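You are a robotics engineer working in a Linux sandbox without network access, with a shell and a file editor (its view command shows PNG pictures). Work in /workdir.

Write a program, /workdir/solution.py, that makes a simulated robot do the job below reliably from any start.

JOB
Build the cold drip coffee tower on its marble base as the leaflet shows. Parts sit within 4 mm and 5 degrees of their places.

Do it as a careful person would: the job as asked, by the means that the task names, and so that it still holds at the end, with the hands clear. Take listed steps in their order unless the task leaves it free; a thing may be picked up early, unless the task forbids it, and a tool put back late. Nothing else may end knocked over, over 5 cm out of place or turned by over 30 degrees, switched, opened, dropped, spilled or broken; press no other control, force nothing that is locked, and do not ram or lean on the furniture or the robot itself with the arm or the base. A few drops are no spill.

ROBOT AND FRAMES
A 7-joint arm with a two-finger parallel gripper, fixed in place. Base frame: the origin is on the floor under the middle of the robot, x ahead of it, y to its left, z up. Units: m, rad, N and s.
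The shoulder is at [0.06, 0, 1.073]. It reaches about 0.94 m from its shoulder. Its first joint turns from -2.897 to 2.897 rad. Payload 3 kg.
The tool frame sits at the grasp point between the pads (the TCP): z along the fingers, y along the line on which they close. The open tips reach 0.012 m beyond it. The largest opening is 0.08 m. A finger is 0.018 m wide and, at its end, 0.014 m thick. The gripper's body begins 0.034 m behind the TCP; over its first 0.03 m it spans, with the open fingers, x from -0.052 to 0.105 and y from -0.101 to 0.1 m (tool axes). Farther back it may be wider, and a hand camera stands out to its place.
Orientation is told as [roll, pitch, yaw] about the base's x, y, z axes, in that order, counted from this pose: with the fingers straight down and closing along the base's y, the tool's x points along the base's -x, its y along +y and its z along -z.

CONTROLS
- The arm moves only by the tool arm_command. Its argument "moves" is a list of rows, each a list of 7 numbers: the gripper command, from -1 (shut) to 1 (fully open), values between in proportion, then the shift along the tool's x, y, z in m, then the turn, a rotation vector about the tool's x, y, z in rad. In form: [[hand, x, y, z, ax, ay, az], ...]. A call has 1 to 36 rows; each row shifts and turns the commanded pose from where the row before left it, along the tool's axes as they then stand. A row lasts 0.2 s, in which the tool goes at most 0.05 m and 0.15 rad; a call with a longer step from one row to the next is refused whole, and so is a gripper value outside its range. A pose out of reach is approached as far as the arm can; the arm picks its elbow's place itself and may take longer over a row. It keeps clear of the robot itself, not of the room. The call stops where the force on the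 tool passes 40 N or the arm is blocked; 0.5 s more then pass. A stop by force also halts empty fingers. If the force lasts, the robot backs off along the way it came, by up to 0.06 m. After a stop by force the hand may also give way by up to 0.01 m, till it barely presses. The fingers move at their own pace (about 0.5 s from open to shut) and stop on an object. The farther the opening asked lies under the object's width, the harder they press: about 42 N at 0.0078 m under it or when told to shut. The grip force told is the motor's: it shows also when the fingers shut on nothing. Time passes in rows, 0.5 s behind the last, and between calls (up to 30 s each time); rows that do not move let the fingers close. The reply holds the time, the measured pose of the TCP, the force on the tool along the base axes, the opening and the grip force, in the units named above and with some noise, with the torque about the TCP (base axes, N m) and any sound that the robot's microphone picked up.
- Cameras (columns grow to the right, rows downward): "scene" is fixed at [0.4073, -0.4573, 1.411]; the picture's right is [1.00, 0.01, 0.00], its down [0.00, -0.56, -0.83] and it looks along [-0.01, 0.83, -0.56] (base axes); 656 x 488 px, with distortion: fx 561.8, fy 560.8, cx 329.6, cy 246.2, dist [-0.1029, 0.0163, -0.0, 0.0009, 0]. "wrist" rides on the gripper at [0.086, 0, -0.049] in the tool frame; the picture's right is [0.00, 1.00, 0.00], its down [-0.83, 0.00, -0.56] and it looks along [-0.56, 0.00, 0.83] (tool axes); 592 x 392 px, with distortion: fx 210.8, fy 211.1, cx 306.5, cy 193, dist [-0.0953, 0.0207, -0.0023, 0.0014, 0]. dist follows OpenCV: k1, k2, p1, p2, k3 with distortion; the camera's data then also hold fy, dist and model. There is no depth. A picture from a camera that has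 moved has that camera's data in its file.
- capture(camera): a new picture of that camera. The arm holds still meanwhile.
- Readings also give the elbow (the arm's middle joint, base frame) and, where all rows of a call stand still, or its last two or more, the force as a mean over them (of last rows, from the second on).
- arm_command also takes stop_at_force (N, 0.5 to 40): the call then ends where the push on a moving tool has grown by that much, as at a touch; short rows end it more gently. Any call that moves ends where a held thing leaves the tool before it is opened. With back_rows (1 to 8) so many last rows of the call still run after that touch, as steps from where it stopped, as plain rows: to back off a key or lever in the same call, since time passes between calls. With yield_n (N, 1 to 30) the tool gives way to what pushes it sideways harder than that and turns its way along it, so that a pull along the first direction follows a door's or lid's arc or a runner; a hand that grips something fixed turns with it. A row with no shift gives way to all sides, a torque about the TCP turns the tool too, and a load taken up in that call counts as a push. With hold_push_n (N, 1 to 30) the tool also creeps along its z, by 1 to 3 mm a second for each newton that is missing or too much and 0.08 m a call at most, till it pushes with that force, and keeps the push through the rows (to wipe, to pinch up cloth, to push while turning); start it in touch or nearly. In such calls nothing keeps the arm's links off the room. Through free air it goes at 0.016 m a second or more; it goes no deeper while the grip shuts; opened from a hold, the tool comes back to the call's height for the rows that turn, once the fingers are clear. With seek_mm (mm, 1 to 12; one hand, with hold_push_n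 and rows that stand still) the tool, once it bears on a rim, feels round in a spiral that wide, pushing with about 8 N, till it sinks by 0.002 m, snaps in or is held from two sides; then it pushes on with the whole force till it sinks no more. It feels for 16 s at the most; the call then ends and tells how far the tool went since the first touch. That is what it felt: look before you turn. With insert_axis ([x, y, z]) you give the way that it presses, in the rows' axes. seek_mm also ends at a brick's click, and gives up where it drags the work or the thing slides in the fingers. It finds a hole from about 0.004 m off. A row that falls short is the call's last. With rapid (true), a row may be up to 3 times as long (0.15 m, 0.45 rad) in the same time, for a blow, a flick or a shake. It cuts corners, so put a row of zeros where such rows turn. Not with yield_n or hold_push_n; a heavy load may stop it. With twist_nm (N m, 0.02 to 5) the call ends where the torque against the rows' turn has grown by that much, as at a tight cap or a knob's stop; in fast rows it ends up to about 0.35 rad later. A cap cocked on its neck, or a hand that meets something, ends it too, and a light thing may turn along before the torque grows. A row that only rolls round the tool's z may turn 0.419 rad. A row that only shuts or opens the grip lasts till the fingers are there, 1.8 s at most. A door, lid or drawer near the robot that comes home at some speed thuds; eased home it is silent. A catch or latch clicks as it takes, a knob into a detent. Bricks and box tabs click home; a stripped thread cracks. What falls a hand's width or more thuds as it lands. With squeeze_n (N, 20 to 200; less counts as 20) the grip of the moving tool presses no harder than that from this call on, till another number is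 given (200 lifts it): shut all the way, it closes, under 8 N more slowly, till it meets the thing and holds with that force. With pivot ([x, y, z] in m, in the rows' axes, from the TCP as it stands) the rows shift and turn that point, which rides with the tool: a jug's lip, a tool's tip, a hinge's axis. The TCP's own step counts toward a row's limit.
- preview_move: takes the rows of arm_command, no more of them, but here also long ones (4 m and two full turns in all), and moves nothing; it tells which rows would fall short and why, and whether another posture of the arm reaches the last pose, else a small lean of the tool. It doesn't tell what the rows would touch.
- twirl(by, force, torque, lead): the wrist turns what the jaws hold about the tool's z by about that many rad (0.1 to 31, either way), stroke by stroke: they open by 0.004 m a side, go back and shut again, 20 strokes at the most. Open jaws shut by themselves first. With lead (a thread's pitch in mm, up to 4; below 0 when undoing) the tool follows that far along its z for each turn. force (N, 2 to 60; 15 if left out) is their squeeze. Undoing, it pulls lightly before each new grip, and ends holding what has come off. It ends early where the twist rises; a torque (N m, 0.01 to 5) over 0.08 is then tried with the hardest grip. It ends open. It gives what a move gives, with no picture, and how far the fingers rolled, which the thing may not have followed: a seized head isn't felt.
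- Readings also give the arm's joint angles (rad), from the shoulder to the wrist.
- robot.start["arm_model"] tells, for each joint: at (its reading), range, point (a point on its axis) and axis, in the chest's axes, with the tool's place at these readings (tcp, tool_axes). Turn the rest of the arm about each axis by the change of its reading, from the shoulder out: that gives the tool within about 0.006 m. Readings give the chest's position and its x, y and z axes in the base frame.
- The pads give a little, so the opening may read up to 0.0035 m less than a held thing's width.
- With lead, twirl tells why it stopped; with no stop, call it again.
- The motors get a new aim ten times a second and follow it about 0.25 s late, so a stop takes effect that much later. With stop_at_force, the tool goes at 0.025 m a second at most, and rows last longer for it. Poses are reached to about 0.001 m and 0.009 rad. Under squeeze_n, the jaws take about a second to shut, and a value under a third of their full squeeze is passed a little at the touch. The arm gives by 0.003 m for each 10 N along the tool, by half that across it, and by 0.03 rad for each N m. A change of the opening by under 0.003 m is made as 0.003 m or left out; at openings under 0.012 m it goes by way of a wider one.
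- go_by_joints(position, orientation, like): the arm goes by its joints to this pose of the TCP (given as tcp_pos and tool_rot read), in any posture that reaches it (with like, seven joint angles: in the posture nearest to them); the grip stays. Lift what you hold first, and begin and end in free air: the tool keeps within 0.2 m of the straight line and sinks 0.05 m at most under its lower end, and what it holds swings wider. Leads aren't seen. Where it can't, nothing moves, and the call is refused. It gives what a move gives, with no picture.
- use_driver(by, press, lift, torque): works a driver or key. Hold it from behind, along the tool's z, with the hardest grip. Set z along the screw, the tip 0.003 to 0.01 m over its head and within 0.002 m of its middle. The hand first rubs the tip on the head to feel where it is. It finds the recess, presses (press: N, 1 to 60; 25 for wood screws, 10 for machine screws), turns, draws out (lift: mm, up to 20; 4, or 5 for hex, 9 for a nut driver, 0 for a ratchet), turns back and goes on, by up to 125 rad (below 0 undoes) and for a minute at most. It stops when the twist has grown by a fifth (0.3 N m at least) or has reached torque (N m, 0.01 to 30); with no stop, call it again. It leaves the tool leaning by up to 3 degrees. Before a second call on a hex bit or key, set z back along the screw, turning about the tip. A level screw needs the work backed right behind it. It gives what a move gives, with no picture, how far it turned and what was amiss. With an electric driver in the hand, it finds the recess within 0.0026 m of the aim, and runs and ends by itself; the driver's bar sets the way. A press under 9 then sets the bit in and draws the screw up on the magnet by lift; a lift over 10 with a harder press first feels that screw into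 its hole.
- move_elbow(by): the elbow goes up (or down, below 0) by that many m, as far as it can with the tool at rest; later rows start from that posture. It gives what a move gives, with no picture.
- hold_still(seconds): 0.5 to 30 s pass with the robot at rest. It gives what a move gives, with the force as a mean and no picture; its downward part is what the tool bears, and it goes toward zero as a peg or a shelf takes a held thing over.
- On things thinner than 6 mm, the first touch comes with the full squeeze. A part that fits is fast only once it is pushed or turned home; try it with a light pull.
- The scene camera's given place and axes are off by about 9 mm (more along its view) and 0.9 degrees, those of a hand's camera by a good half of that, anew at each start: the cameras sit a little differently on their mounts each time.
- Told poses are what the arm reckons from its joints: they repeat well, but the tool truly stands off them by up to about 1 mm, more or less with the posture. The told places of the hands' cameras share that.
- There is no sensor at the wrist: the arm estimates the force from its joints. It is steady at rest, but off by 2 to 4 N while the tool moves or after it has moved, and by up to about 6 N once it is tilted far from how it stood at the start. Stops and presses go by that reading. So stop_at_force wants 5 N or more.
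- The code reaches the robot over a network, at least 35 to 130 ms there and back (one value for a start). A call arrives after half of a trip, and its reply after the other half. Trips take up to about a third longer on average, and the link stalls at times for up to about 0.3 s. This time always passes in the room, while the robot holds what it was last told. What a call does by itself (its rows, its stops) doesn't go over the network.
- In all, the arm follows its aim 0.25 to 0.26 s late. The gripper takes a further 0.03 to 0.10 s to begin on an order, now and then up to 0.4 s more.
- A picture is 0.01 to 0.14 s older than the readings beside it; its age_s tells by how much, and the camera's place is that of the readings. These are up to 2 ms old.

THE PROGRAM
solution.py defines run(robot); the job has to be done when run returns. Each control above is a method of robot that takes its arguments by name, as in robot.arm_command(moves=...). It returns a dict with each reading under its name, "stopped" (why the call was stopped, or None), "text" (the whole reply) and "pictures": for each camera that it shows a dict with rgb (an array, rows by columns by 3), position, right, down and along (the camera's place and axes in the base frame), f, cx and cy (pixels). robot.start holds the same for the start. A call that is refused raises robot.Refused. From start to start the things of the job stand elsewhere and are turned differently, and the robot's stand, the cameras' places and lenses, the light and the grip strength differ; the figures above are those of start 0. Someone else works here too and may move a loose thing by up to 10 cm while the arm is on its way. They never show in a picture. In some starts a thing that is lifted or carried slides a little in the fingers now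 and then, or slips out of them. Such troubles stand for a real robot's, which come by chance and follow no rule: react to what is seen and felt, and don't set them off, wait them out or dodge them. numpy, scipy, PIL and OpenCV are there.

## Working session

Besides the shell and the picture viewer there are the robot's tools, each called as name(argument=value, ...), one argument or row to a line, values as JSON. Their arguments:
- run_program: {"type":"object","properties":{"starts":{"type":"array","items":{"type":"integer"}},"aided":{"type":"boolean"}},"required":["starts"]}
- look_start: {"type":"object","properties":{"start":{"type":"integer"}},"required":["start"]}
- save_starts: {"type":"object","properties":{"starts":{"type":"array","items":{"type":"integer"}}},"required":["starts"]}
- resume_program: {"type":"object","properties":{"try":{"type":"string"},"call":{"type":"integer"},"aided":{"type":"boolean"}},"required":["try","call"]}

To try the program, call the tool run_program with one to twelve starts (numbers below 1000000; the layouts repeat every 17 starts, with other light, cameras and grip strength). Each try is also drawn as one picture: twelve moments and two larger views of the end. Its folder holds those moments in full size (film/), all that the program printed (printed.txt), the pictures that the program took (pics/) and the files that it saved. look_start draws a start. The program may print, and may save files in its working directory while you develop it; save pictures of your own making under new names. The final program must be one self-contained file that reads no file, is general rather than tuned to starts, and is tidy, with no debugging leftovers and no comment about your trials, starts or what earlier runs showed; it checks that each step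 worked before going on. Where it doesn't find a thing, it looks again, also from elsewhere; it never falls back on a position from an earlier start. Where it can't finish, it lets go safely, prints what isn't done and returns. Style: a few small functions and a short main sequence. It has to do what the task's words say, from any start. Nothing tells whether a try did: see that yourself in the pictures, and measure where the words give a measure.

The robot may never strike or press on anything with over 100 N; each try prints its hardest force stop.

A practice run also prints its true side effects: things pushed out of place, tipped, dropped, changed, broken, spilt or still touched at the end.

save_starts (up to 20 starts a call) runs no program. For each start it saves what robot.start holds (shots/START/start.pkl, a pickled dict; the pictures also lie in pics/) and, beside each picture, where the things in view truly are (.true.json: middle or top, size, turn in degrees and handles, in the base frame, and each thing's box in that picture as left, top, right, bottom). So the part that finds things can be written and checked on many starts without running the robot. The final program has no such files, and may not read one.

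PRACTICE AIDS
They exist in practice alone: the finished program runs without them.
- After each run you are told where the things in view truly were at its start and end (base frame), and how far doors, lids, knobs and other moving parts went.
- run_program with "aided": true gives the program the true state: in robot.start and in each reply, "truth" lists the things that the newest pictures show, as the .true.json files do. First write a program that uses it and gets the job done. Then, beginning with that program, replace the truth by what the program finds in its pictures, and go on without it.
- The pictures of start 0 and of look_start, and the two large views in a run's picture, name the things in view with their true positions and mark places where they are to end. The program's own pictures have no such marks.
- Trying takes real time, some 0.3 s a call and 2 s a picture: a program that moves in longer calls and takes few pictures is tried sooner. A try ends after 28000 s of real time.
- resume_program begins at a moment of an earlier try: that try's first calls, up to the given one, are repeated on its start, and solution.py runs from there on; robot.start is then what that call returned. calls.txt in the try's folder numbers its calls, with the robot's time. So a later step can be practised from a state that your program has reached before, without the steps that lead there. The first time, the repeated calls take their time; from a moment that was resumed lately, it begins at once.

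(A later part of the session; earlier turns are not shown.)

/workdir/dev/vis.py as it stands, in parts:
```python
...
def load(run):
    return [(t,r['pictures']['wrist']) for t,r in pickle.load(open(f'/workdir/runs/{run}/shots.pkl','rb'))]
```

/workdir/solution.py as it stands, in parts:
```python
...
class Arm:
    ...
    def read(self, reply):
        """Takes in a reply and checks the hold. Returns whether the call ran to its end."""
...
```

run_program(
  starts=[195,196,197,198,199,200,201,202,203,204,205,206],
)

```text
start 195: the program ran to its end; ended at 926 s after 703 calls; force stops 0; side effects: none; picture: runs/045_start195/film.png
truly, at the start (base frame, m): marble tower base middle [0.369, 0.577, 0.758], turned 45.0 degrees; walnut post middle [0.609, 0.461, 0.81], turned -45.0 degrees; walnut post middle [0.645, 0.426, 0.81], turned -45.0 degrees; walnut post middle [0.68, 0.39, 0.81], turned -45.0 degrees; walnut post middle [0.716, 0.355, 0.81], turned -45.0 degrees; walnut ring shelf middle [0.603, 0.19, 0.746], turned 156.0 degrees; brass finial middle [0.494, 0.456, 0.766], turned -57.0 degrees; walnut ring shelf middle [0.411, 0.337, 0.746], turned 105.0 degrees; brass finial middle [0.789, 0.284, 0.766], turned 151.0 degrees; small glass carafe middle [0.316, 0.708, 0.781], turned -44.0 degrees; glass grounds cup middle [0.227, 0.642, 0.776], turned -43.0 degrees; steel filter disc middle [0.245, 0.447, 0.768], turned 103.0 degrees; white drip dish middle [0.142, 0.566, 0.749], turned 137.0 degrees; glass water bowl middle [0.14, 0.725, 0.782], turned -49.0 degrees; red valve needle middle [0.66, 0.335, 0.775], turned -45.0 degrees; walnut tower lid middle [0.068, 0.635, 0.756], turned -47.0 degrees
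truly, at the end (base frame, m): marble tower base middle [0.369, 0.577, 0.758], turned 45.0 degrees; walnut post middle [0.43, 0.638, 0.812], turned 62.0 degrees; walnut post middle [0.309, 0.517, 0.812], turned 60.0 degrees; walnut post middle [0.43, 0.638, 0.934], turned 14.0 degrees; walnut post middle [0.309, 0.518, 0.934], turned 0.0 degrees; walnut ring shelf middle [0.369, 0.577, 0.886], turned -135.0 degrees; brass finial middle [0.429, 0.638, 1.014], turned -41.0 degrees; walnut ring shelf middle [0.369, 0.578, 1.008], turned 45.0 degrees; brass finial middle [0.309, 0.518, 1.014], turned -164.0 degrees; small glass carafe middle [0.369, 0.578, 0.811], turned -59.0 degrees; glass grounds cup middle [0.368, 0.576, 0.894], turned -74.0 degrees; white drip dish middle [0.369, 0.576, 0.932], turned 108.0 degrees; glass water bowl middle [0.37, 0.579, 1.034], turned -65.0 degrees; red valve needle middle [0.37, 0.579, 1.031], turned -14.0 degrees; walnut tower lid middle [0.37, 0.578, 1.086], turned -78.0 degrees

start 196: the program ran to its end; ended at 933 s after 696 calls; force stops 0; side effects: none; picture: runs/045_start196/film.png
truly, at the start (base frame, m): marble tower base middle [0.391, 0.524, 0.758], turned 123.0 degrees; walnut post middle [0.587, 0.424, 0.81], turned -48.0 degrees; walnut post middle [0.621, 0.387, 0.81], turned -48.0 degrees; walnut post middle [0.655, 0.35, 0.81], turned -48.0 degrees; walnut post middle [0.688, 0.313, 0.81], turned -48.0 degrees; walnut ring shelf middle [0.572, 0.216, 0.746], turned -46.0 degrees; brass finial middle [0.473, 0.384, 0.766], turned -116.0 degrees; walnut ring shelf middle [0.413, 0.232, 0.746], turned -50.0 degrees; brass finial middle [0.341, 0.354, 0.766], turned -26.0 degrees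; small glass carafe middle [0.284, 0.681, 0.781], turned -56.0 degrees; glass grounds cup middle [0.254, 0.376, 0.776], turned 15.0 degrees; steel filter disc middle [0.006, 0.583, 0.768], turned -25.0 degrees; white drip dish middle [0.183, 0.46, 0.749], turned -81.0 degrees; glass water bowl middle [0.188, 0.75, 0.782], turned 135.0 degrees; red valve needle middle [0.632, 0.295, 0.775], turned -48.0 degrees; walnut tower lid middle [0.15, 0.601, 0.756], turned 161.0 degrees
truly, at the end (base frame, m): marble tower base middle [0.391, 0.524, 0.758], turned 123.0 degrees; walnut post middle [0.438, 0.453, 0.934], turned -33.0 degrees; walnut post middle [0.345, 0.596, 0.934], turned -62.0 degrees; walnut post middle [0.438, 0.453, 0.812], turned -63.0 degrees; walnut post middle [0.345, 0.596, 0.812], turned -62.0 degrees; walnut ring shelf middle [0.392, 0.525, 1.008], turned -57.0 degrees; brass finial middle [0.438, 0.453, 1.014], turned -131.0 degrees; walnut ring shelf middle [0.391, 0.524, 0.886], turned -57.0 degrees; brass finial middle [0.346, 0.596, 1.014], turned -12.0 degrees; small glass carafe middle [0.392, 0.524, 0.811], turned -88.0 degrees; glass grounds cup middle [0.391, 0.524, 0.894], turned 14.0 degrees; steel filter disc middle [0.392, 0.524, 0.89], turned -54.0 degrees; white drip dish middle [0.392, 0.524, 0.932], turned -96.0 degrees; glass water bowl middle [0.392, 0.524, 1.034], turned 117.0 degrees; walnut tower lid middle [0.392, 0.524, 1.086], turned 131.0 degrees

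start 197: the program ran to its end; ended at 964 s after 744 calls; force stops 0; side effects: none; picture: runs/045_start197/film.png
truly, at the start (base frame, m): marble tower base middle [0.36, 0.349, 0.758], turned -155.0 degrees; walnut post middle [0.609, 0.32, 0.81], turned -45.0 degrees; walnut post middle [0.645, 0.284, 0.81], turned -45.0 degrees; walnut post middle [0.68, 0.249, 0.81], turned -45.0 degrees; walnut post middle [0.716, 0.214, 0.81], turned -45.0 degrees; walnut ring shelf middle [0.618, 0.109, 0.746], turned -41.0 degrees; brass finial middle [0.494, 0.439, 0.766], turned 21.0 degrees; walnut ring shelf middle [0.459, 0.088, 0.746], turned 142.0 degrees; brass finial middle [0.742, 0.157, 0.766], turned -124.0 degrees; small glass carafe middle [0.192, 0.693, 0.781], turned 59.0 degrees; glass grounds cup middle [0.27, 0.473, 0.776], turned -54.0 degrees; steel filter disc middle [0.113, 0.44, 0.768], turned -34.0 degrees; white drip dish middle [0.054, 0.638, 0.749], turned -178.0 degrees; glass water bowl middle [0.33, 0.559, 0.782], turned -136.0 degrees; red valve needle middle [0.66, 0.193, 0.775], turned -45.0 degrees; walnut tower lid middle [0.135, 0.568, 0.756], turned -43.0 degrees
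truly, at the end (base frame, m): marble tower base middle [0.36, 0.349, 0.758], turned -155.0 degrees; walnut post middle [0.283, 0.313, 0.934], turned -17.0 degrees; walnut post middle [0.437, 0.386, 0.934], turned -118.0 degrees; walnut post middle [0.283, 0.313, 0.812], turned -44.0 degrees; walnut ring shelf middle [0.36, 0.349, 1.008], turned 25.0 degrees; brass finial middle [0.284, 0.313, 1.014], turned 83.0 degrees; walnut ring shelf middle [0.36, 0.349, 0.886], turned -155.0 degrees; brass finial middle [0.437, 0.386, 1.014], turned -93.0 degrees; small glass carafe middle [0.36, 0.349, 0.811], turned 30.0 degrees; glass grounds cup middle [0.359, 0.349, 0.894], turned -86.0 degrees; steel filter disc middle [0.359, 0.349, 0.89], turned -66.0 degrees; white drip dish middle [0.36, 0.349, 0.932], turned 137.0 degrees; glass water bowl middle [0.36, 0.349, 1.034], turned -148.0 degrees; red valve needle middle [0.36, 0.349, 1.031], turned -13.0 degrees; walnut tower lid middle [0.36, 0.349, 1.086], turned -73.0 degrees

start 198: the program ran to its end; ended at 954 s after 734 calls; force stops 0; side effects: none; picture: runs/045_start198/film.png
truly, at the start (base frame, m): marble tower base middle [0.275, 0.503, 0.758], turned -71.0 degrees; walnut post middle [0.502, 0.439, 0.81], turned -45.0 degrees; walnut post middle [0.537, 0.404, 0.81], turned -45.0 degrees; walnut post middle [0.572, 0.368, 0.81], turned -45.0 degrees; walnut post middle [0.608, 0.333, 0.81], turned -45.0 degrees; walnut ring shelf middle [0.512, 0.218, 0.746], turned -42.0 degrees; brass finial middle [0.352, 0.355, 0.766], turned 123.0 degrees; walnut ring shelf middle [0.347, 0.224, 0.746], turned -46.0 degrees; brass finial middle [0.648, 0.281, 0.766], turned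 -7.0 degrees; small glass carafe middle [0.074, 0.609, 0.781], turned 35.0 degrees; glass grounds cup middle [-0.016, 0.562, 0.776], turned 136.0 degrees; steel filter disc middle [0.155, 0.373, 0.768], turned 36.0 degrees; white drip dish middle [0.091, 0.452, 0.749], turned 70.0 degrees; glass water bowl middle [0.053, 0.818, 0.782], turned -152.0 degrees; red valve needle middle [0.552, 0.313, 0.775], turned -45.0 degrees; walnut tower lid middle [-0.004, 0.701, 0.756], turned 49.0 degrees
truly, at the end (base frame, m): marble tower base middle [0.275, 0.503, 0.758], turned -71.0 degrees; walnut post middle [0.302, 0.422, 0.934], turned -7.0 degrees; walnut post middle [0.248, 0.584, 0.934], turned -61.0 degrees; walnut post middle [0.302, 0.422, 0.812], turned -105.0 degrees; walnut post middle [0.248, 0.583, 0.812], turned -61.0 degrees; walnut ring shelf middle [0.275, 0.503, 1.008], turned 109.0 degrees; brass finial middle [0.248, 0.584, 1.014], turned 91.0 degrees; walnut ring shelf middle [0.275, 0.503, 0.886], turned 109.0 degrees; brass finial middle [0.302, 0.422, 1.014], turned 25.0 degrees; small glass carafe middle [0.275, 0.503, 0.811], turned 21.0 degrees; glass grounds cup middle [0.275, 0.503, 0.894], turned 105.0 degrees; steel filter disc middle [0.274, 0.502, 0.89], turned 34.0 degrees; white drip dish middle [0.275, 0.503, 0.932], turned 55.0 degrees; glass water bowl middle [0.276, 0.504, 1.034], turned 161.0 degrees; red valve needle middle [0.276, 0.504, 1.031], turned -17.0 degrees; walnut tower lid middle [0.276, 0.503, 1.086], turned 18.0 degrees

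start 199: the program ran to its end; ended at 955 s after 694 calls; force stops 0; side effects: none; picture: runs/045_start199/film.png
truly, at the start (base frame, m): marble tower base middle [0.629, 0.035, 0.758], turned -87.0 degrees; walnut post middle [0.756, -0.165, 0.81], turned -89.0 degrees; walnut post middle [0.757, -0.215, 0.81], turned -89.0 degrees; walnut post middle [0.759, -0.265, 0.81], turned -89.0 degrees; walnut post middle [0.76, -0.315, 0.81], turned -89.0 degrees; walnut ring shelf middle [0.596, -0.264, 0.746], turned -87.0 degrees; brass finial middle [0.698, -0.375, 0.766], turned -11.0 degrees; walnut ring shelf middle [0.451, -0.208, 0.746], turned -95.0 degrees; brass finial middle [0.703, -0.216, 0.768], turned -89.0 degrees; small glass carafe middle [0.671, 0.233, 0.781], turned 139.0 degrees; glass grounds cup middle [0.497, 0.223, 0.776], turned 111.0 degrees; steel filter disc middle [0.508, -0.016, 0.768], turned 65.0 degrees; white drip dish middle [0.495, 0.39, 0.749], turned 5.0 degrees; glass water bowl middle [0.717, 0.377, 0.782], turned -92.0 degrees; red valve needle middle [0.705, -0.291, 0.775], turned -89.0 degrees; walnut tower lid middle [0.6, 0.36, 0.756], turned -90.0 degrees
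truly, at the end (base frame, m): marble tower base middle [0.629, 0.035, 0.758], turned -87.0 degrees; walnut post middle [0.625, 0.121, 0.812], turned -14.0 degrees; walnut post middle [0.633, -0.05, 0.812], turned -74.0 degrees; walnut post middle [0.625, 0.121, 0.934], turned -44.0 degrees; walnut post middle [0.632, -0.05, 0.934], turned -76.0 degrees; walnut ring shelf middle [0.628, 0.035, 1.008], turned -87.0 degrees; brass finial middle [0.624, 0.121, 1.014], turned 35.0 degrees; walnut ring shelf middle [0.628, 0.035, 0.886], turned -87.0 degrees; brass finial middle [0.632, -0.05, 1.014], turned -43.0 degrees; small glass carafe middle [0.628, 0.036, 0.811], turned 124.0 degrees; glass grounds cup middle [0.628, 0.035, 0.894], turned 83.0 degrees; steel filter disc middle [0.628, 0.035, 0.89], turned 65.0 degrees; white drip dish middle [0.628, 0.035, 0.932], turned -25.0 degrees; glass water bowl middle [0.629, 0.035, 1.034], turned -120.0 degrees; walnut tower lid middle [0.628, 0.035, 1.086], turned -119.0 degrees

start 200: the program ran to its end; ended at 988 s after 743 calls; force stops 0; side effects: none; picture: runs/045_start200/film.png
truly, at the start (base frame, m): marble tower base middle [0.494, 0.506, 0.758], turned 44.0 degrees; walnut post middle [0.68, 0.461, 0.81], turned -45.0 degrees; walnut post middle [0.716, 0.426, 0.81], turned -45.0 degrees; walnut post middle [0.751, 0.39, 0.81], turned -45.0 degrees; walnut post middle [0.786, 0.355, 0.81], turned -45.0 degrees; walnut ring shelf middle [0.643, 0.288, 0.746], turned -47.0 degrees; brass finial middle [0.372, 0.413, 0.766], turned -4.0 degrees; walnut ring shelf middle [0.536, 0.241, 0.746], turned 136.0 degrees; brass finial middle [0.829, 0.312, 0.766], turned 78.0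 degrees; small glass carafe middle [0.421, 0.636, 0.781], turned -116.0 degrees; glass grounds cup middle [0.254, 0.553, 0.776], turned -47.0 degrees; steel filter disc middle [0.28, 0.452, 0.768], turned -156.0 degrees; white drip dish middle [0.137, 0.602, 0.749], turned -48.0 degrees; glass water bowl middle [0.234, 0.809, 0.782], turned 135.0 degrees; red valve needle middle [0.73, 0.334, 0.775], turned -45.0 degrees; walnut tower lid middle [0.101, 0.76, 0.756], turned 35.0 degrees
truly, at the end (base frame, m): marble tower base middle [0.494, 0.506, 0.758], turned 44.0 degrees; walnut post middle [0.433, 0.447, 0.934], turned -30.0 degrees; walnut post middle [0.433, 0.446, 0.812], turned -61.0 degrees; walnut ring shelf middle [0.494, 0.506, 1.008], turned 44.0 degrees; brass finial middle [0.433, 0.447, 1.014], turned -123.0 degrees; walnut ring shelf middle [0.494, 0.506, 0.886], turned -136.0 degrees; brass finial middle [0.555, 0.565, 1.014], turned 108.0 degrees; small glass carafe middle [0.493, 0.506, 0.811], turned -131.0 degrees; glass grounds cup middle [0.494, 0.506, 0.894], turned -77.0 degrees; steel filter disc middle [0.494, 0.506, 0.89], turned -172.0 degrees; white drip dish middle [0.494, 0.506, 0.932], turned -78.0 degrees; glass water bowl middle [0.494, 0.507, 1.034], turned 155.0 degrees; walnut tower lid middle [0.494, 0.507, 1.086], turned 3.0 degrees

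start 201: the program ran to its end; ended at 1011 s after 740 calls; force stops 0; side effects: none; picture: runs/045_start201/film.png
truly, at the start (base frame, m): marble tower base middle [0.38, 0.575, 0.758], turned 134.0 degrees; walnut post middle [0.562, 0.45, 0.81], turned -47.0 degrees; walnut post middle [0.596, 0.414, 0.81], turned -47.0 degrees; walnut post middle [0.631, 0.377, 0.81], turned -47.0 degrees; walnut post middle [0.665, 0.341, 0.81], turned -47.0 degrees; walnut ring shelf middle [0.505, 0.202, 0.746], turned 45.0 degrees; brass finial middle [0.262, 0.528, 0.766], turned 26.0 degrees; walnut ring shelf middle [0.313, 0.289, 0.746], turned 138.0 degrees; brass finial middle [0.306, 0.491, 0.766], turned -148.0 degrees; small glass carafe middle [0.133, 0.635, 0.781], turned 153.0 degrees; glass grounds cup middle [0.361, 0.413, 0.776], turned 168.0 degrees; steel filter disc middle [0.128, 0.492, 0.768], turned -24.0 degrees; white drip dish middle [0.019, 0.592, 0.749], turned -81.0 degrees; glass water bowl middle [0.151, 0.81, 0.782], turned -40.0 degrees; red valve needle middle [0.609, 0.322, 0.775], turned -47.0 degrees; walnut tower lid middle [-0.011, 0.732, 0.756], turned 128.0 degrees
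truly, at the end (base frame, m): marble tower base middle [0.38, 0.575, 0.758], turned 134.0 degrees; walnut post middle [0.439, 0.513, 0.934], turned -30.0 degrees; walnut post middle [0.321, 0.637, 0.934], turned -61.0 degrees; walnut post middle [0.438, 0.513, 0.812], turned -76.0 degrees; walnut post middle [0.321, 0.637, 0.812], turned -62.0 degrees; walnut ring shelf middle [0.38, 0.575, 0.886], turned 134.0 degrees; brass finial middle [0.321, 0.637, 1.014], turned 87.0 degrees; walnut ring shelf middle [0.38, 0.575, 1.008], turned 133.0 degrees; brass finial middle [0.439, 0.513, 1.014], turned -147.0 degrees; small glass carafe middle [0.379, 0.575, 0.811], turned 123.0 degrees; glass grounds cup middle [0.379, 0.574, 0.894], turned 168.0 degrees; steel filter disc middle [0.38, 0.575, 0.89], turned -54.0 degrees; white drip dish middle [0.38, 0.575, 0.932], turned -110.0 degrees; glass water bowl middle [0.379, 0.575, 1.034], turned -40.0 degrees; red valve needle middle [0.379, 0.575, 1.031], turned -17.0 degrees; walnut tower lid middle [0.379, 0.575, 1.086], turned 99.0 degrees

start 202: the program ran to its end; ended at 952 s after 721 calls; force stops 0; side effects: none; picture: runs/045_start202/film.png
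truly, at the start (base frame, m): marble tower base middle [0.276, 0.561, 0.758], turned 35.0 degrees; walnut post middle [0.557, 0.436, 0.81], turned -42.0 degrees; walnut post middle [0.594, 0.403, 0.81], turned -42.0 degrees; walnut post middle [0.631, 0.369, 0.81], turned -42.0 degrees; walnut post middle [0.668, 0.335, 0.81], turned -42.0 degrees; walnut ring shelf middle [0.516, 0.276, 0.746], turned -42.0 degrees; brass finial middle [0.472, 0.545, 0.766], turned 22.0 degrees; walnut ring shelf middle [0.345, 0.28, 0.746], turned 140.0 degrees; brass finial middle [0.454, 0.463, 0.766], turned -125.0 degrees; small glass carafe middle [0.207, 0.717, 0.781], turned -46.0 degrees; glass grounds cup middle [0.134, 0.632, 0.776], turned 140.0 degrees; steel filter disc middle [0.078, 0.554, 0.768], turned 172.0 degrees; white drip dish middle [0.014, 0.616, 0.749], turned -137.0 degrees; glass water bowl middle [0.149, 0.812, 0.782], turned -44.0 degrees; red valve needle middle [0.613, 0.312, 0.775], turned -42.0 degrees; walnut tower lid middle [-0.012, 0.759, 0.756], turned 126.0 degrees
truly, at the end (base frame, m): marble tower base middle [0.276, 0.561, 0.758], turned 35.0 degrees; walnut post middle [0.346, 0.609, 0.812], turned 48.0 degrees; walnut post middle [0.206, 0.513, 0.812], turned 2.0 degrees; walnut post middle [0.346, 0.609, 0.934], turned 17.0 degrees; walnut post middle [0.207, 0.513, 0.934], turned 0.0 degrees; walnut ring shelf middle [0.277, 0.561, 1.008], turned 35.0 degrees; brass finial middle [0.207, 0.513, 1.014], turned 53.0 degrees; walnut ring shelf middle [0.277, 0.561, 0.886], turned -145.0 degrees; brass finial middle [0.346, 0.609, 1.014], turned -109.0 degrees; small glass carafe middle [0.276, 0.561, 0.811], turned -62.0 degrees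; glass grounds cup middle [0.277, 0.561, 0.894], turned 124.0 degrees; steel filter disc middle [0.276, 0.562, 0.89], turned 142.0 degrees; white drip dish middle [0.277, 0.561, 0.932], turned -169.0 degrees; glass water bowl middle [0.276, 0.561, 1.034], turned -93.0 degrees; red valve needle middle [0.276, 0.561, 1.031], turned 4.0 degrees; walnut tower lid middle [0.276, 0.561, 1.086], turned 97.0 degrees

start 203: the program ran to its end; ended at 956 s after 701 calls; force stops 0; side effects: none; picture: runs/045_start203/film.png
truly, at the start (base frame, m): marble tower base middle [0.606, 0.141, 0.758], turned 95.0 degrees; walnut post middle [0.661, -0.054, 0.81], turned -90.0 degrees; walnut post middle [0.661, -0.104, 0.81], turned -90.0 degrees; walnut post middle [0.661, -0.154, 0.81], turned -90.0 degrees; walnut post middle [0.661, -0.204, 0.81], turned -90.0 degrees; walnut ring shelf middle [0.524, -0.144, 0.746], turned -89.0 degrees; brass finial middle [0.452, 0.131, 0.766], turned -45.0 degrees; walnut ring shelf middle [0.413, -0.096, 0.746], turned -87.0 degrees; brass finial middle [0.581, -0.339, 0.766], turned -18.0 degrees; small glass carafe middle [0.501, 0.335, 0.781], turned 164.0 degrees; glass grounds cup middle [0.372, 0.244, 0.776], turned 112.0 degrees; steel filter disc middle [0.442, 0.06, 0.768], turned -132.0 degrees; white drip dish middle [0.379, 0.499, 0.749], turned 2.0 degrees; glass water bowl middle [0.613, 0.444, 0.782], turned -178.0 degrees; red valve needle middle [0.607, -0.179, 0.775], turned -90.0 degrees; walnut tower lid middle [0.494, 0.505, 0.756], turned -99.0 degrees
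truly, at the end (base frame, m): marble tower base middle [0.606, 0.141, 0.758], turned 95.0 degrees; walnut post middle [0.615, 0.056, 0.934], turned -73.0 degrees; walnut post middle [0.599, 0.226, 0.934], turned -104.0 degrees; walnut post middle [0.614, 0.056, 0.812], turned -148.0 degrees; walnut post middle [0.599, 0.226, 0.812], turned -88.0 degrees; walnut ring shelf middle [0.607, 0.141, 1.008], turned -85.0 degrees; brass finial middle [0.615, 0.056, 1.014], turned -58.0 degrees; walnut ring shelf middle [0.607, 0.141, 0.886], turned -85.0 degrees; brass finial middle [0.599, 0.226, 1.014], turned 28.0 degrees; small glass carafe middle [0.606, 0.141, 0.811], turned 135.0 degrees; glass grounds cup middle [0.607, 0.141, 0.894], turned 83.0 degrees; steel filter disc middle [0.607, 0.14, 0.89], turned -132.0 degrees; white drip dish middle [0.607, 0.141, 0.932], turned -27.0 degrees; glass water bowl middle [0.607, 0.141, 1.034], turned 166.0 degrees; red valve needle middle [0.607, 0.141, 1.031], turned -55.0 degrees; walnut tower lid middle [0.607, 0.141, 1.086], turned -132.0 degrees

start 204: the program ran to its end; ended at 977 s after 730 calls; force stops 0; side effects: none; picture: runs/045_start204/film.png
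truly, at the start (base frame, m): marble tower base middle [0.429, 0.436, 0.758], turned 84.0 degrees; walnut post middle [0.692, 0.449, 0.81], turned -44.0 degrees; walnut post middle [0.728, 0.414, 0.81], turned -44.0 degrees; walnut post middle [0.764, 0.38, 0.81], turned -44.0 degrees; walnut post middle [0.8, 0.345, 0.81], turned -44.0 degrees; walnut ring shelf middle [0.711, 0.231, 0.746], turned -44.0 degrees; brass finial middle [0.497, 0.609, 0.766], turned -16.0 degrees; walnut ring shelf middle [0.583, 0.196, 0.746], turned -44.0 degrees; brass finial middle [0.583, 0.343, 0.766], turned 32.0 degrees; small glass carafe middle [0.329, 0.614, 0.781], turned 41.0 degrees; glass grounds cup middle [0.582, 0.562, 0.776], turned -130.0 degrees; steel filter disc middle [0.127, 0.609, 0.768], turned 70.0 degrees; white drip dish middle [0.22, 0.523, 0.749], turned 168.0 degrees; glass water bowl middle [0.424, 0.693, 0.782], turned -37.0 degrees; red valve needle middle [0.745, 0.323, 0.775], turned -44.0 degrees; walnut tower lid middle [0.224, 0.674, 0.756], turned -40.0 degrees
truly, at the end (base frame, m): marble tower base middle [0.429, 0.436, 0.758], turned 84.0 degrees; walnut post middle [0.439, 0.52, 0.812], turned 1.0 degrees; walnut post middle [0.42, 0.351, 0.812], turned -1.0 degrees; walnut post middle [0.439, 0.52, 0.934], turned 31.0 degrees; walnut post middle [0.42, 0.351, 0.934], turned -28.0 degrees; walnut ring shelf middle [0.43, 0.436, 1.008], turned 84.0 degrees; brass finial middle [0.439, 0.52, 1.014], turned 1.0 degrees; walnut ring shelf middle [0.43, 0.436, 0.886], turned 84.0 degrees; brass finial middle [0.42, 0.352, 1.014], turned 77.0 degrees; small glass carafe middle [0.429, 0.436, 0.811], turned 27.0 degrees; glass grounds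 cup middle [0.431, 0.436, 0.894], turned -127.0 degrees; steel filter disc middle [0.431, 0.437, 0.89], turned 42.0 degrees; white drip dish middle [0.431, 0.437, 0.932], turned 140.0 degrees; glass water bowl middle [0.431, 0.436, 1.034], turned -54.0 degrees; walnut tower lid middle [0.431, 0.436, 1.086], turned -68.0 degrees

start 205: the program ran to its end; ended at 969 s after 722 calls; force stops 0; side effects: none; picture: runs/045_start205/film.png
truly, at the start (base frame, m): marble tower base middle [0.284, 0.522, 0.758], turned -42.0 degrees; walnut post middle [0.576, 0.439, 0.81], turned -45.0 degrees; walnut post middle [0.612, 0.403, 0.81], turned -45.0 degrees; walnut post middle [0.647, 0.368, 0.81], turned -45.0 degrees; walnut post middle [0.683, 0.333, 0.81], turned -45.0 degrees; walnut ring shelf middle [0.534, 0.256, 0.746], turned -43.0 degrees; brass finial middle [0.495, 0.457, 0.766], turned -10.0 degrees; walnut ring shelf middle [0.423, 0.22, 0.746], turned -41.0 degrees; brass finial middle [0.701, 0.212, 0.766], turned 51.0 degrees; small glass carafe middle [0.319, 0.675, 0.781], turned 134.0 degrees; glass grounds cup middle [0.169, 0.437, 0.776], turned 72.0 degrees; steel filter disc middle [0.278, 0.36, 0.768], turned -178.0 degrees; white drip dish middle [0.032, 0.595, 0.749], turned -34.0 degrees; glass water bowl middle [0.155, 0.646, 0.782], turned 135.0 degrees; red valve needle middle [0.627, 0.312, 0.775], turned -45.0 degrees; walnut tower lid middle [0.078, 0.745, 0.756], turned 117.0 degrees
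truly, at the end (base frame, m): marble tower base middle [0.284, 0.522, 0.758], turned -42.0 degrees; walnut post middle [0.22, 0.579, 0.812], turned 59.0 degrees; walnut post middle [0.348, 0.466, 0.934], turned -26.0 degrees; walnut post middle [0.22, 0.579, 0.934], turned -58.0 degrees; walnut post middle [0.348, 0.466, 0.812], turned -104.0 degrees; walnut ring shelf middle [0.284, 0.522, 0.886], turned -41.0 degrees; brass finial middle [0.348, 0.465, 1.014], turned -54.0 degrees; walnut ring shelf middle [0.284, 0.522, 1.008], turned -41.0 degrees; brass finial middle [0.22, 0.579, 1.014], turned 111.0 degrees; small glass carafe middle [0.284, 0.522, 0.811], turned 134.0 degrees; glass grounds cup middle [0.284, 0.521, 0.894], turned 56.0 degrees; steel filter disc middle [0.283, 0.52, 0.89], turned -163.0 degrees; white drip dish middle [0.283, 0.521, 0.932], turned -35.0 degrees; glass water bowl middle [0.285, 0.522, 1.034], turned 117.0 degrees; red valve needle middle [0.285, 0.522, 1.031], turned -2.0 degrees; walnut tower lid middle [0.285, 0.522, 1.086], turned 101.0 degrees

start 206: the program ran to its end; ended at 934 s after 692 calls; force stops 0; side effects: none; picture: runs/045_start206/film.png
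truly, at the start (base frame, m): marble tower base middle [0.563, 0.122, 0.758], turned -94.0 degrees; walnut post middle [0.657, -0.055, 0.81], turned -90.0 degrees; walnut post middle [0.657, -0.105, 0.81], turned -90.0 degrees; walnut post middle [0.657, -0.155, 0.81], turned -90.0 degrees; walnut post middle [0.657, -0.205, 0.81], turned -90.0 degrees; walnut ring shelf middle [0.513, -0.177, 0.746], turned -89.0 degrees; brass finial middle [0.457, 0.176, 0.766], turned -62.0 degrees; walnut ring shelf middle [0.408, -0.103, 0.746], turned -85.0 degrees; brass finial middle [0.603, -0.105, 0.768], turned -90.0 degrees; small glass carafe middle [0.577, 0.355, 0.781], turned 77.0 degrees; glass grounds cup middle [0.378, 0.116, 0.776], turned -145.0 degrees; steel filter disc middle [0.413, 0.291, 0.768], turned -94.0 degrees; white drip dish middle [0.383, 0.439, 0.749], turned 166.0 degrees; glass water bowl middle [0.617, 0.53, 0.782], turned -146.0 degrees; red valve needle middle [0.603, -0.18, 0.775], turned -90.0 degrees; walnut tower lid middle [0.442, 0.559, 0.756], turned -81.0 degrees
truly, at the end (base frame, m): marble tower base middle [0.563, 0.122, 0.758], turned -94.0 degrees; walnut post middle [0.556, 0.037, 0.934], turned -74.0 degrees; walnut post middle [0.57, 0.207, 0.934], turned -104.0 degrees; walnut post middle [0.556, 0.037, 0.812], turned -133.0 degrees; walnut post middle [0.569, 0.207, 0.812], turned -16.0 degrees; walnut ring shelf middle [0.562, 0.122, 1.008], turned -95.0 degrees; brass finial middle [0.556, 0.038, 1.014], turned -62.0 degrees; walnut ring shelf middle [0.563, 0.122, 0.886], turned -95.0 degrees; brass finial middle [0.57, 0.207, 1.014], turned -15.0 degrees; small glass carafe middle [0.562, 0.123, 0.811],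 turned 59.0 degrees; glass grounds cup middle [0.563, 0.123, 0.894], turned -159.0 degrees; steel filter disc middle [0.563, 0.123, 0.89], turned -125.0 degrees; white drip dish middle [0.563, 0.123, 0.932], turned 137.0 degrees; glass water bowl middle [0.563, 0.122, 1.034], turned -176.0 degrees; red valve needle middle [0.563, 0.122, 1.031], turned -54.0 degrees; walnut tower lid middle [0.563, 0.122, 1.086], turned -122.0 degrees
```

```bash
cd /workdir/dev && cat runs 2>/dev/null; cat ../runs/045_*/printed.txt | head; cat > p7.py <<'E'
import sys,json,glob,cv2,numpy as np
def crop(f,P,half,tag):
    j=json.load(open(f.replace('.png','.json'))); im=cv2.imread(f)
    R=np.array([j['right'],j['down'],j['along']]); q=R@(np.array(P)-j['position']); x,y=q[:2]/q[2]; r=x*x+y*y; s=1+r*(j['dist'][0]+r*j['dist'][1])
    u,v=int(j['f']*x*s+j['cx']),int(j['fy']*y*s+j['cy']); x0,y0=np.clip([u-half,v-half],0,[592-2*half,392-2*half])
    c=cv2.resize(im[y0:y0+2*half,x0:x0+2*half],(300,300),interpolation=cv2.INTER_CUBIC); cv2.putText(c,tag,(4,16),0,.55,(255,0,255),2); return c
pics=lambda r:sorted(glob.glob(f'../runs/{r}/pics/*_wrist.png'),key=lambda f:int(f.split('/')[-1][:-10]))
ims=[]
for r,xy in (('045_start196',(.392,.524)),('045_start199',(.628,.035)),('045_start200',(.494,.506)),('045_start204',(.431,.436))):
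    ims.append(crop(pics(r)[-7],[*xy,1.04],100,r[9:]+' needle'))
L=pics('045_start195')
near=[f for f in L[15:] if np.hypot(*(np.array(json.load(open(f.replace('.png','.json')))['position'][:2])-[.369,.577]))<.13]
k=15+6*5-1
ims.append(crop(L[15+5*6-1],[.369,.577,.89],90,'195 filter'))
ims.append(crop(L[15+5*7-3],[.369,.577,.89],90,'195 later'))
for r,xy,i in (('045_start197',(.36,.349),-1),('045_start200',(.494,.506),-1)):
    ims.append(crop(pics(r)[15+5*9-1],[*xy,.9],190,r[9:]+' posts'))
cv2.imwrite('../tmp/p1.png',np.vstack([np.hstack(ims[i:i+4]) for i in range(0,8,4)]))
print([len(pics(r.split('/')[-1])) for r in sorted(glob.glob('../runs/045_*'))])
E
python3 p7.py
```

```text
[92, 92, 96, 98, 92, 104, 98, 98, 92, 96, 98, 92]
```

View /workdir/tmp/p1.png

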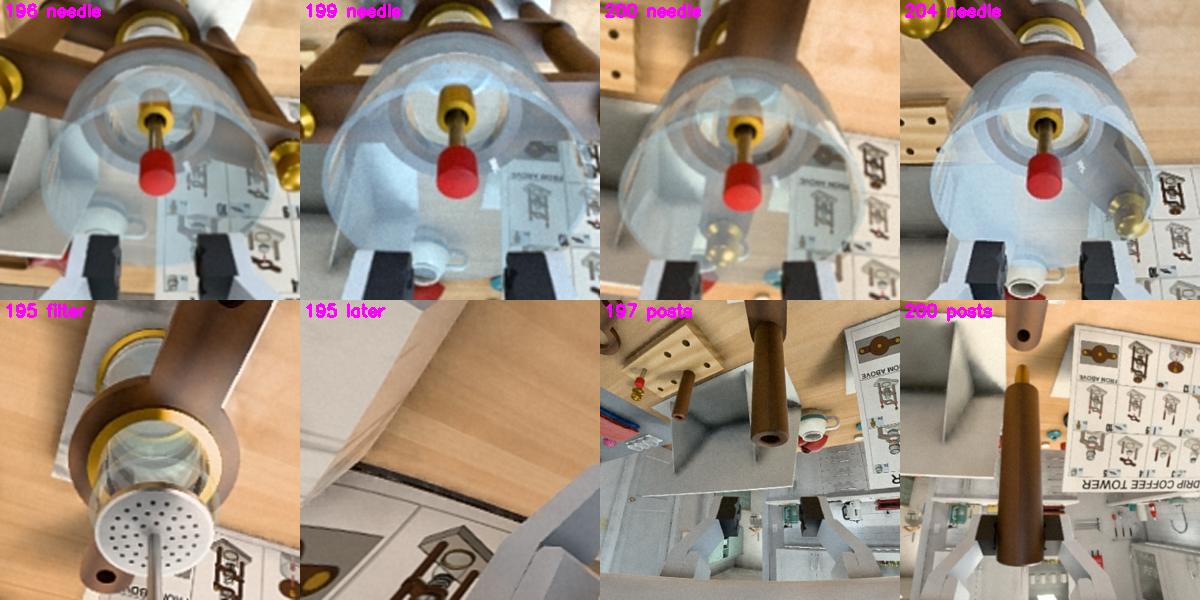

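View /workdir/runs/045_start200/film.png

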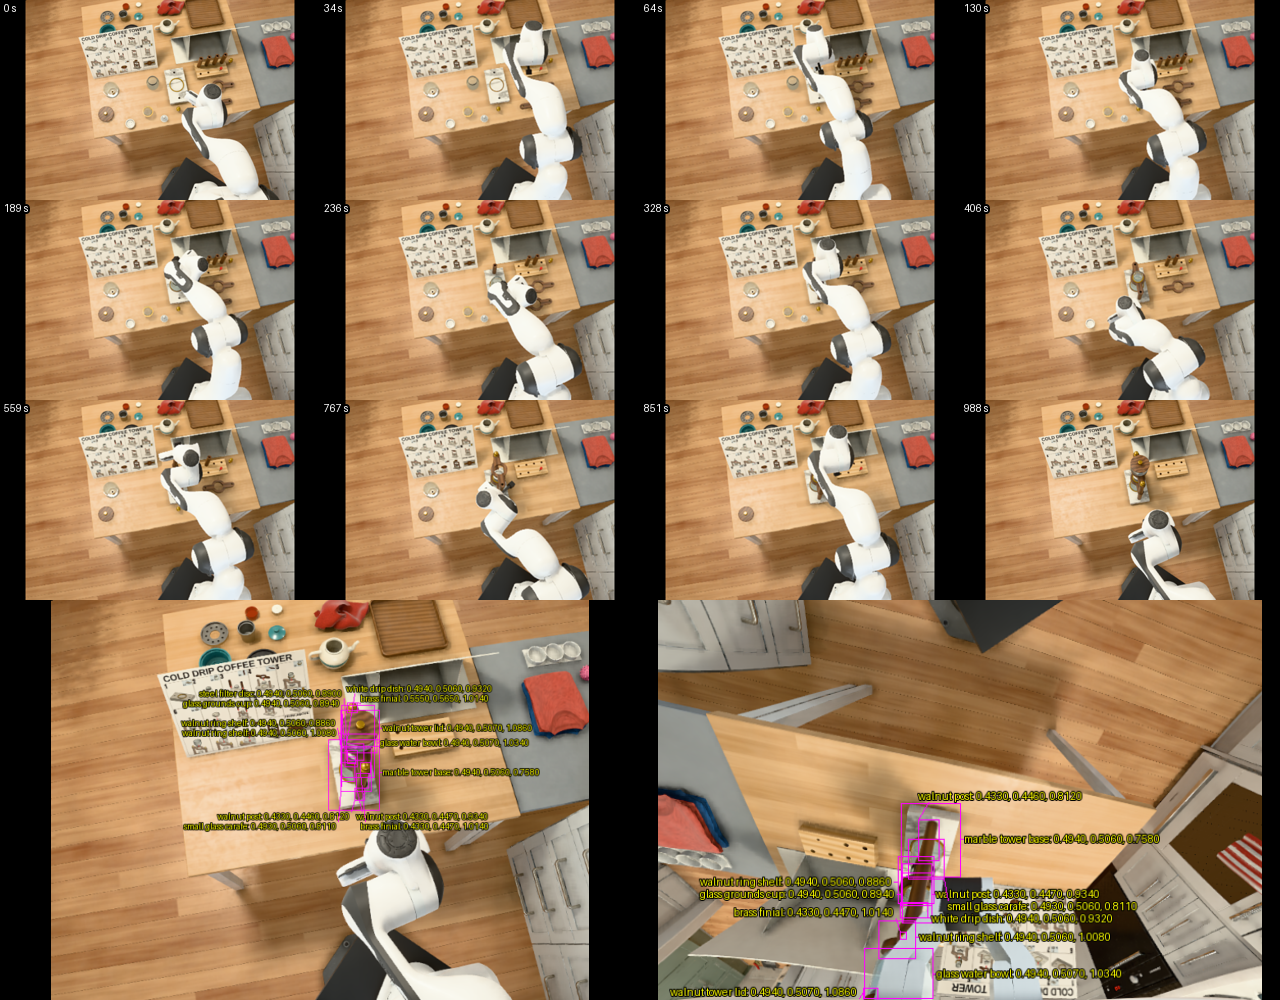

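```bash
cd /workdir/dev && cat > p8.py <<'E'
exec(open('p7.py').read().split('ims=[]')[0])
L=pics('045_start195')
ims=[crop(L[i],[.369,.577,.89],90,f'195 #{i}') for i in (45,49,50,59)]
ims+=[crop(pics('045_start197')[i],[.39,.365,.85],150,f'197 #{i}') for i in (29,30,33,34)]
cv2.imwrite('../tmp/p1.png',np.vstack([np.hstack(ims[i:i+4]) for i in range(0,8,4)]))
E
python3 p8.py; cmp ../solution.py ../tmp/solution_v8.py && echo same
```

```text
same
```

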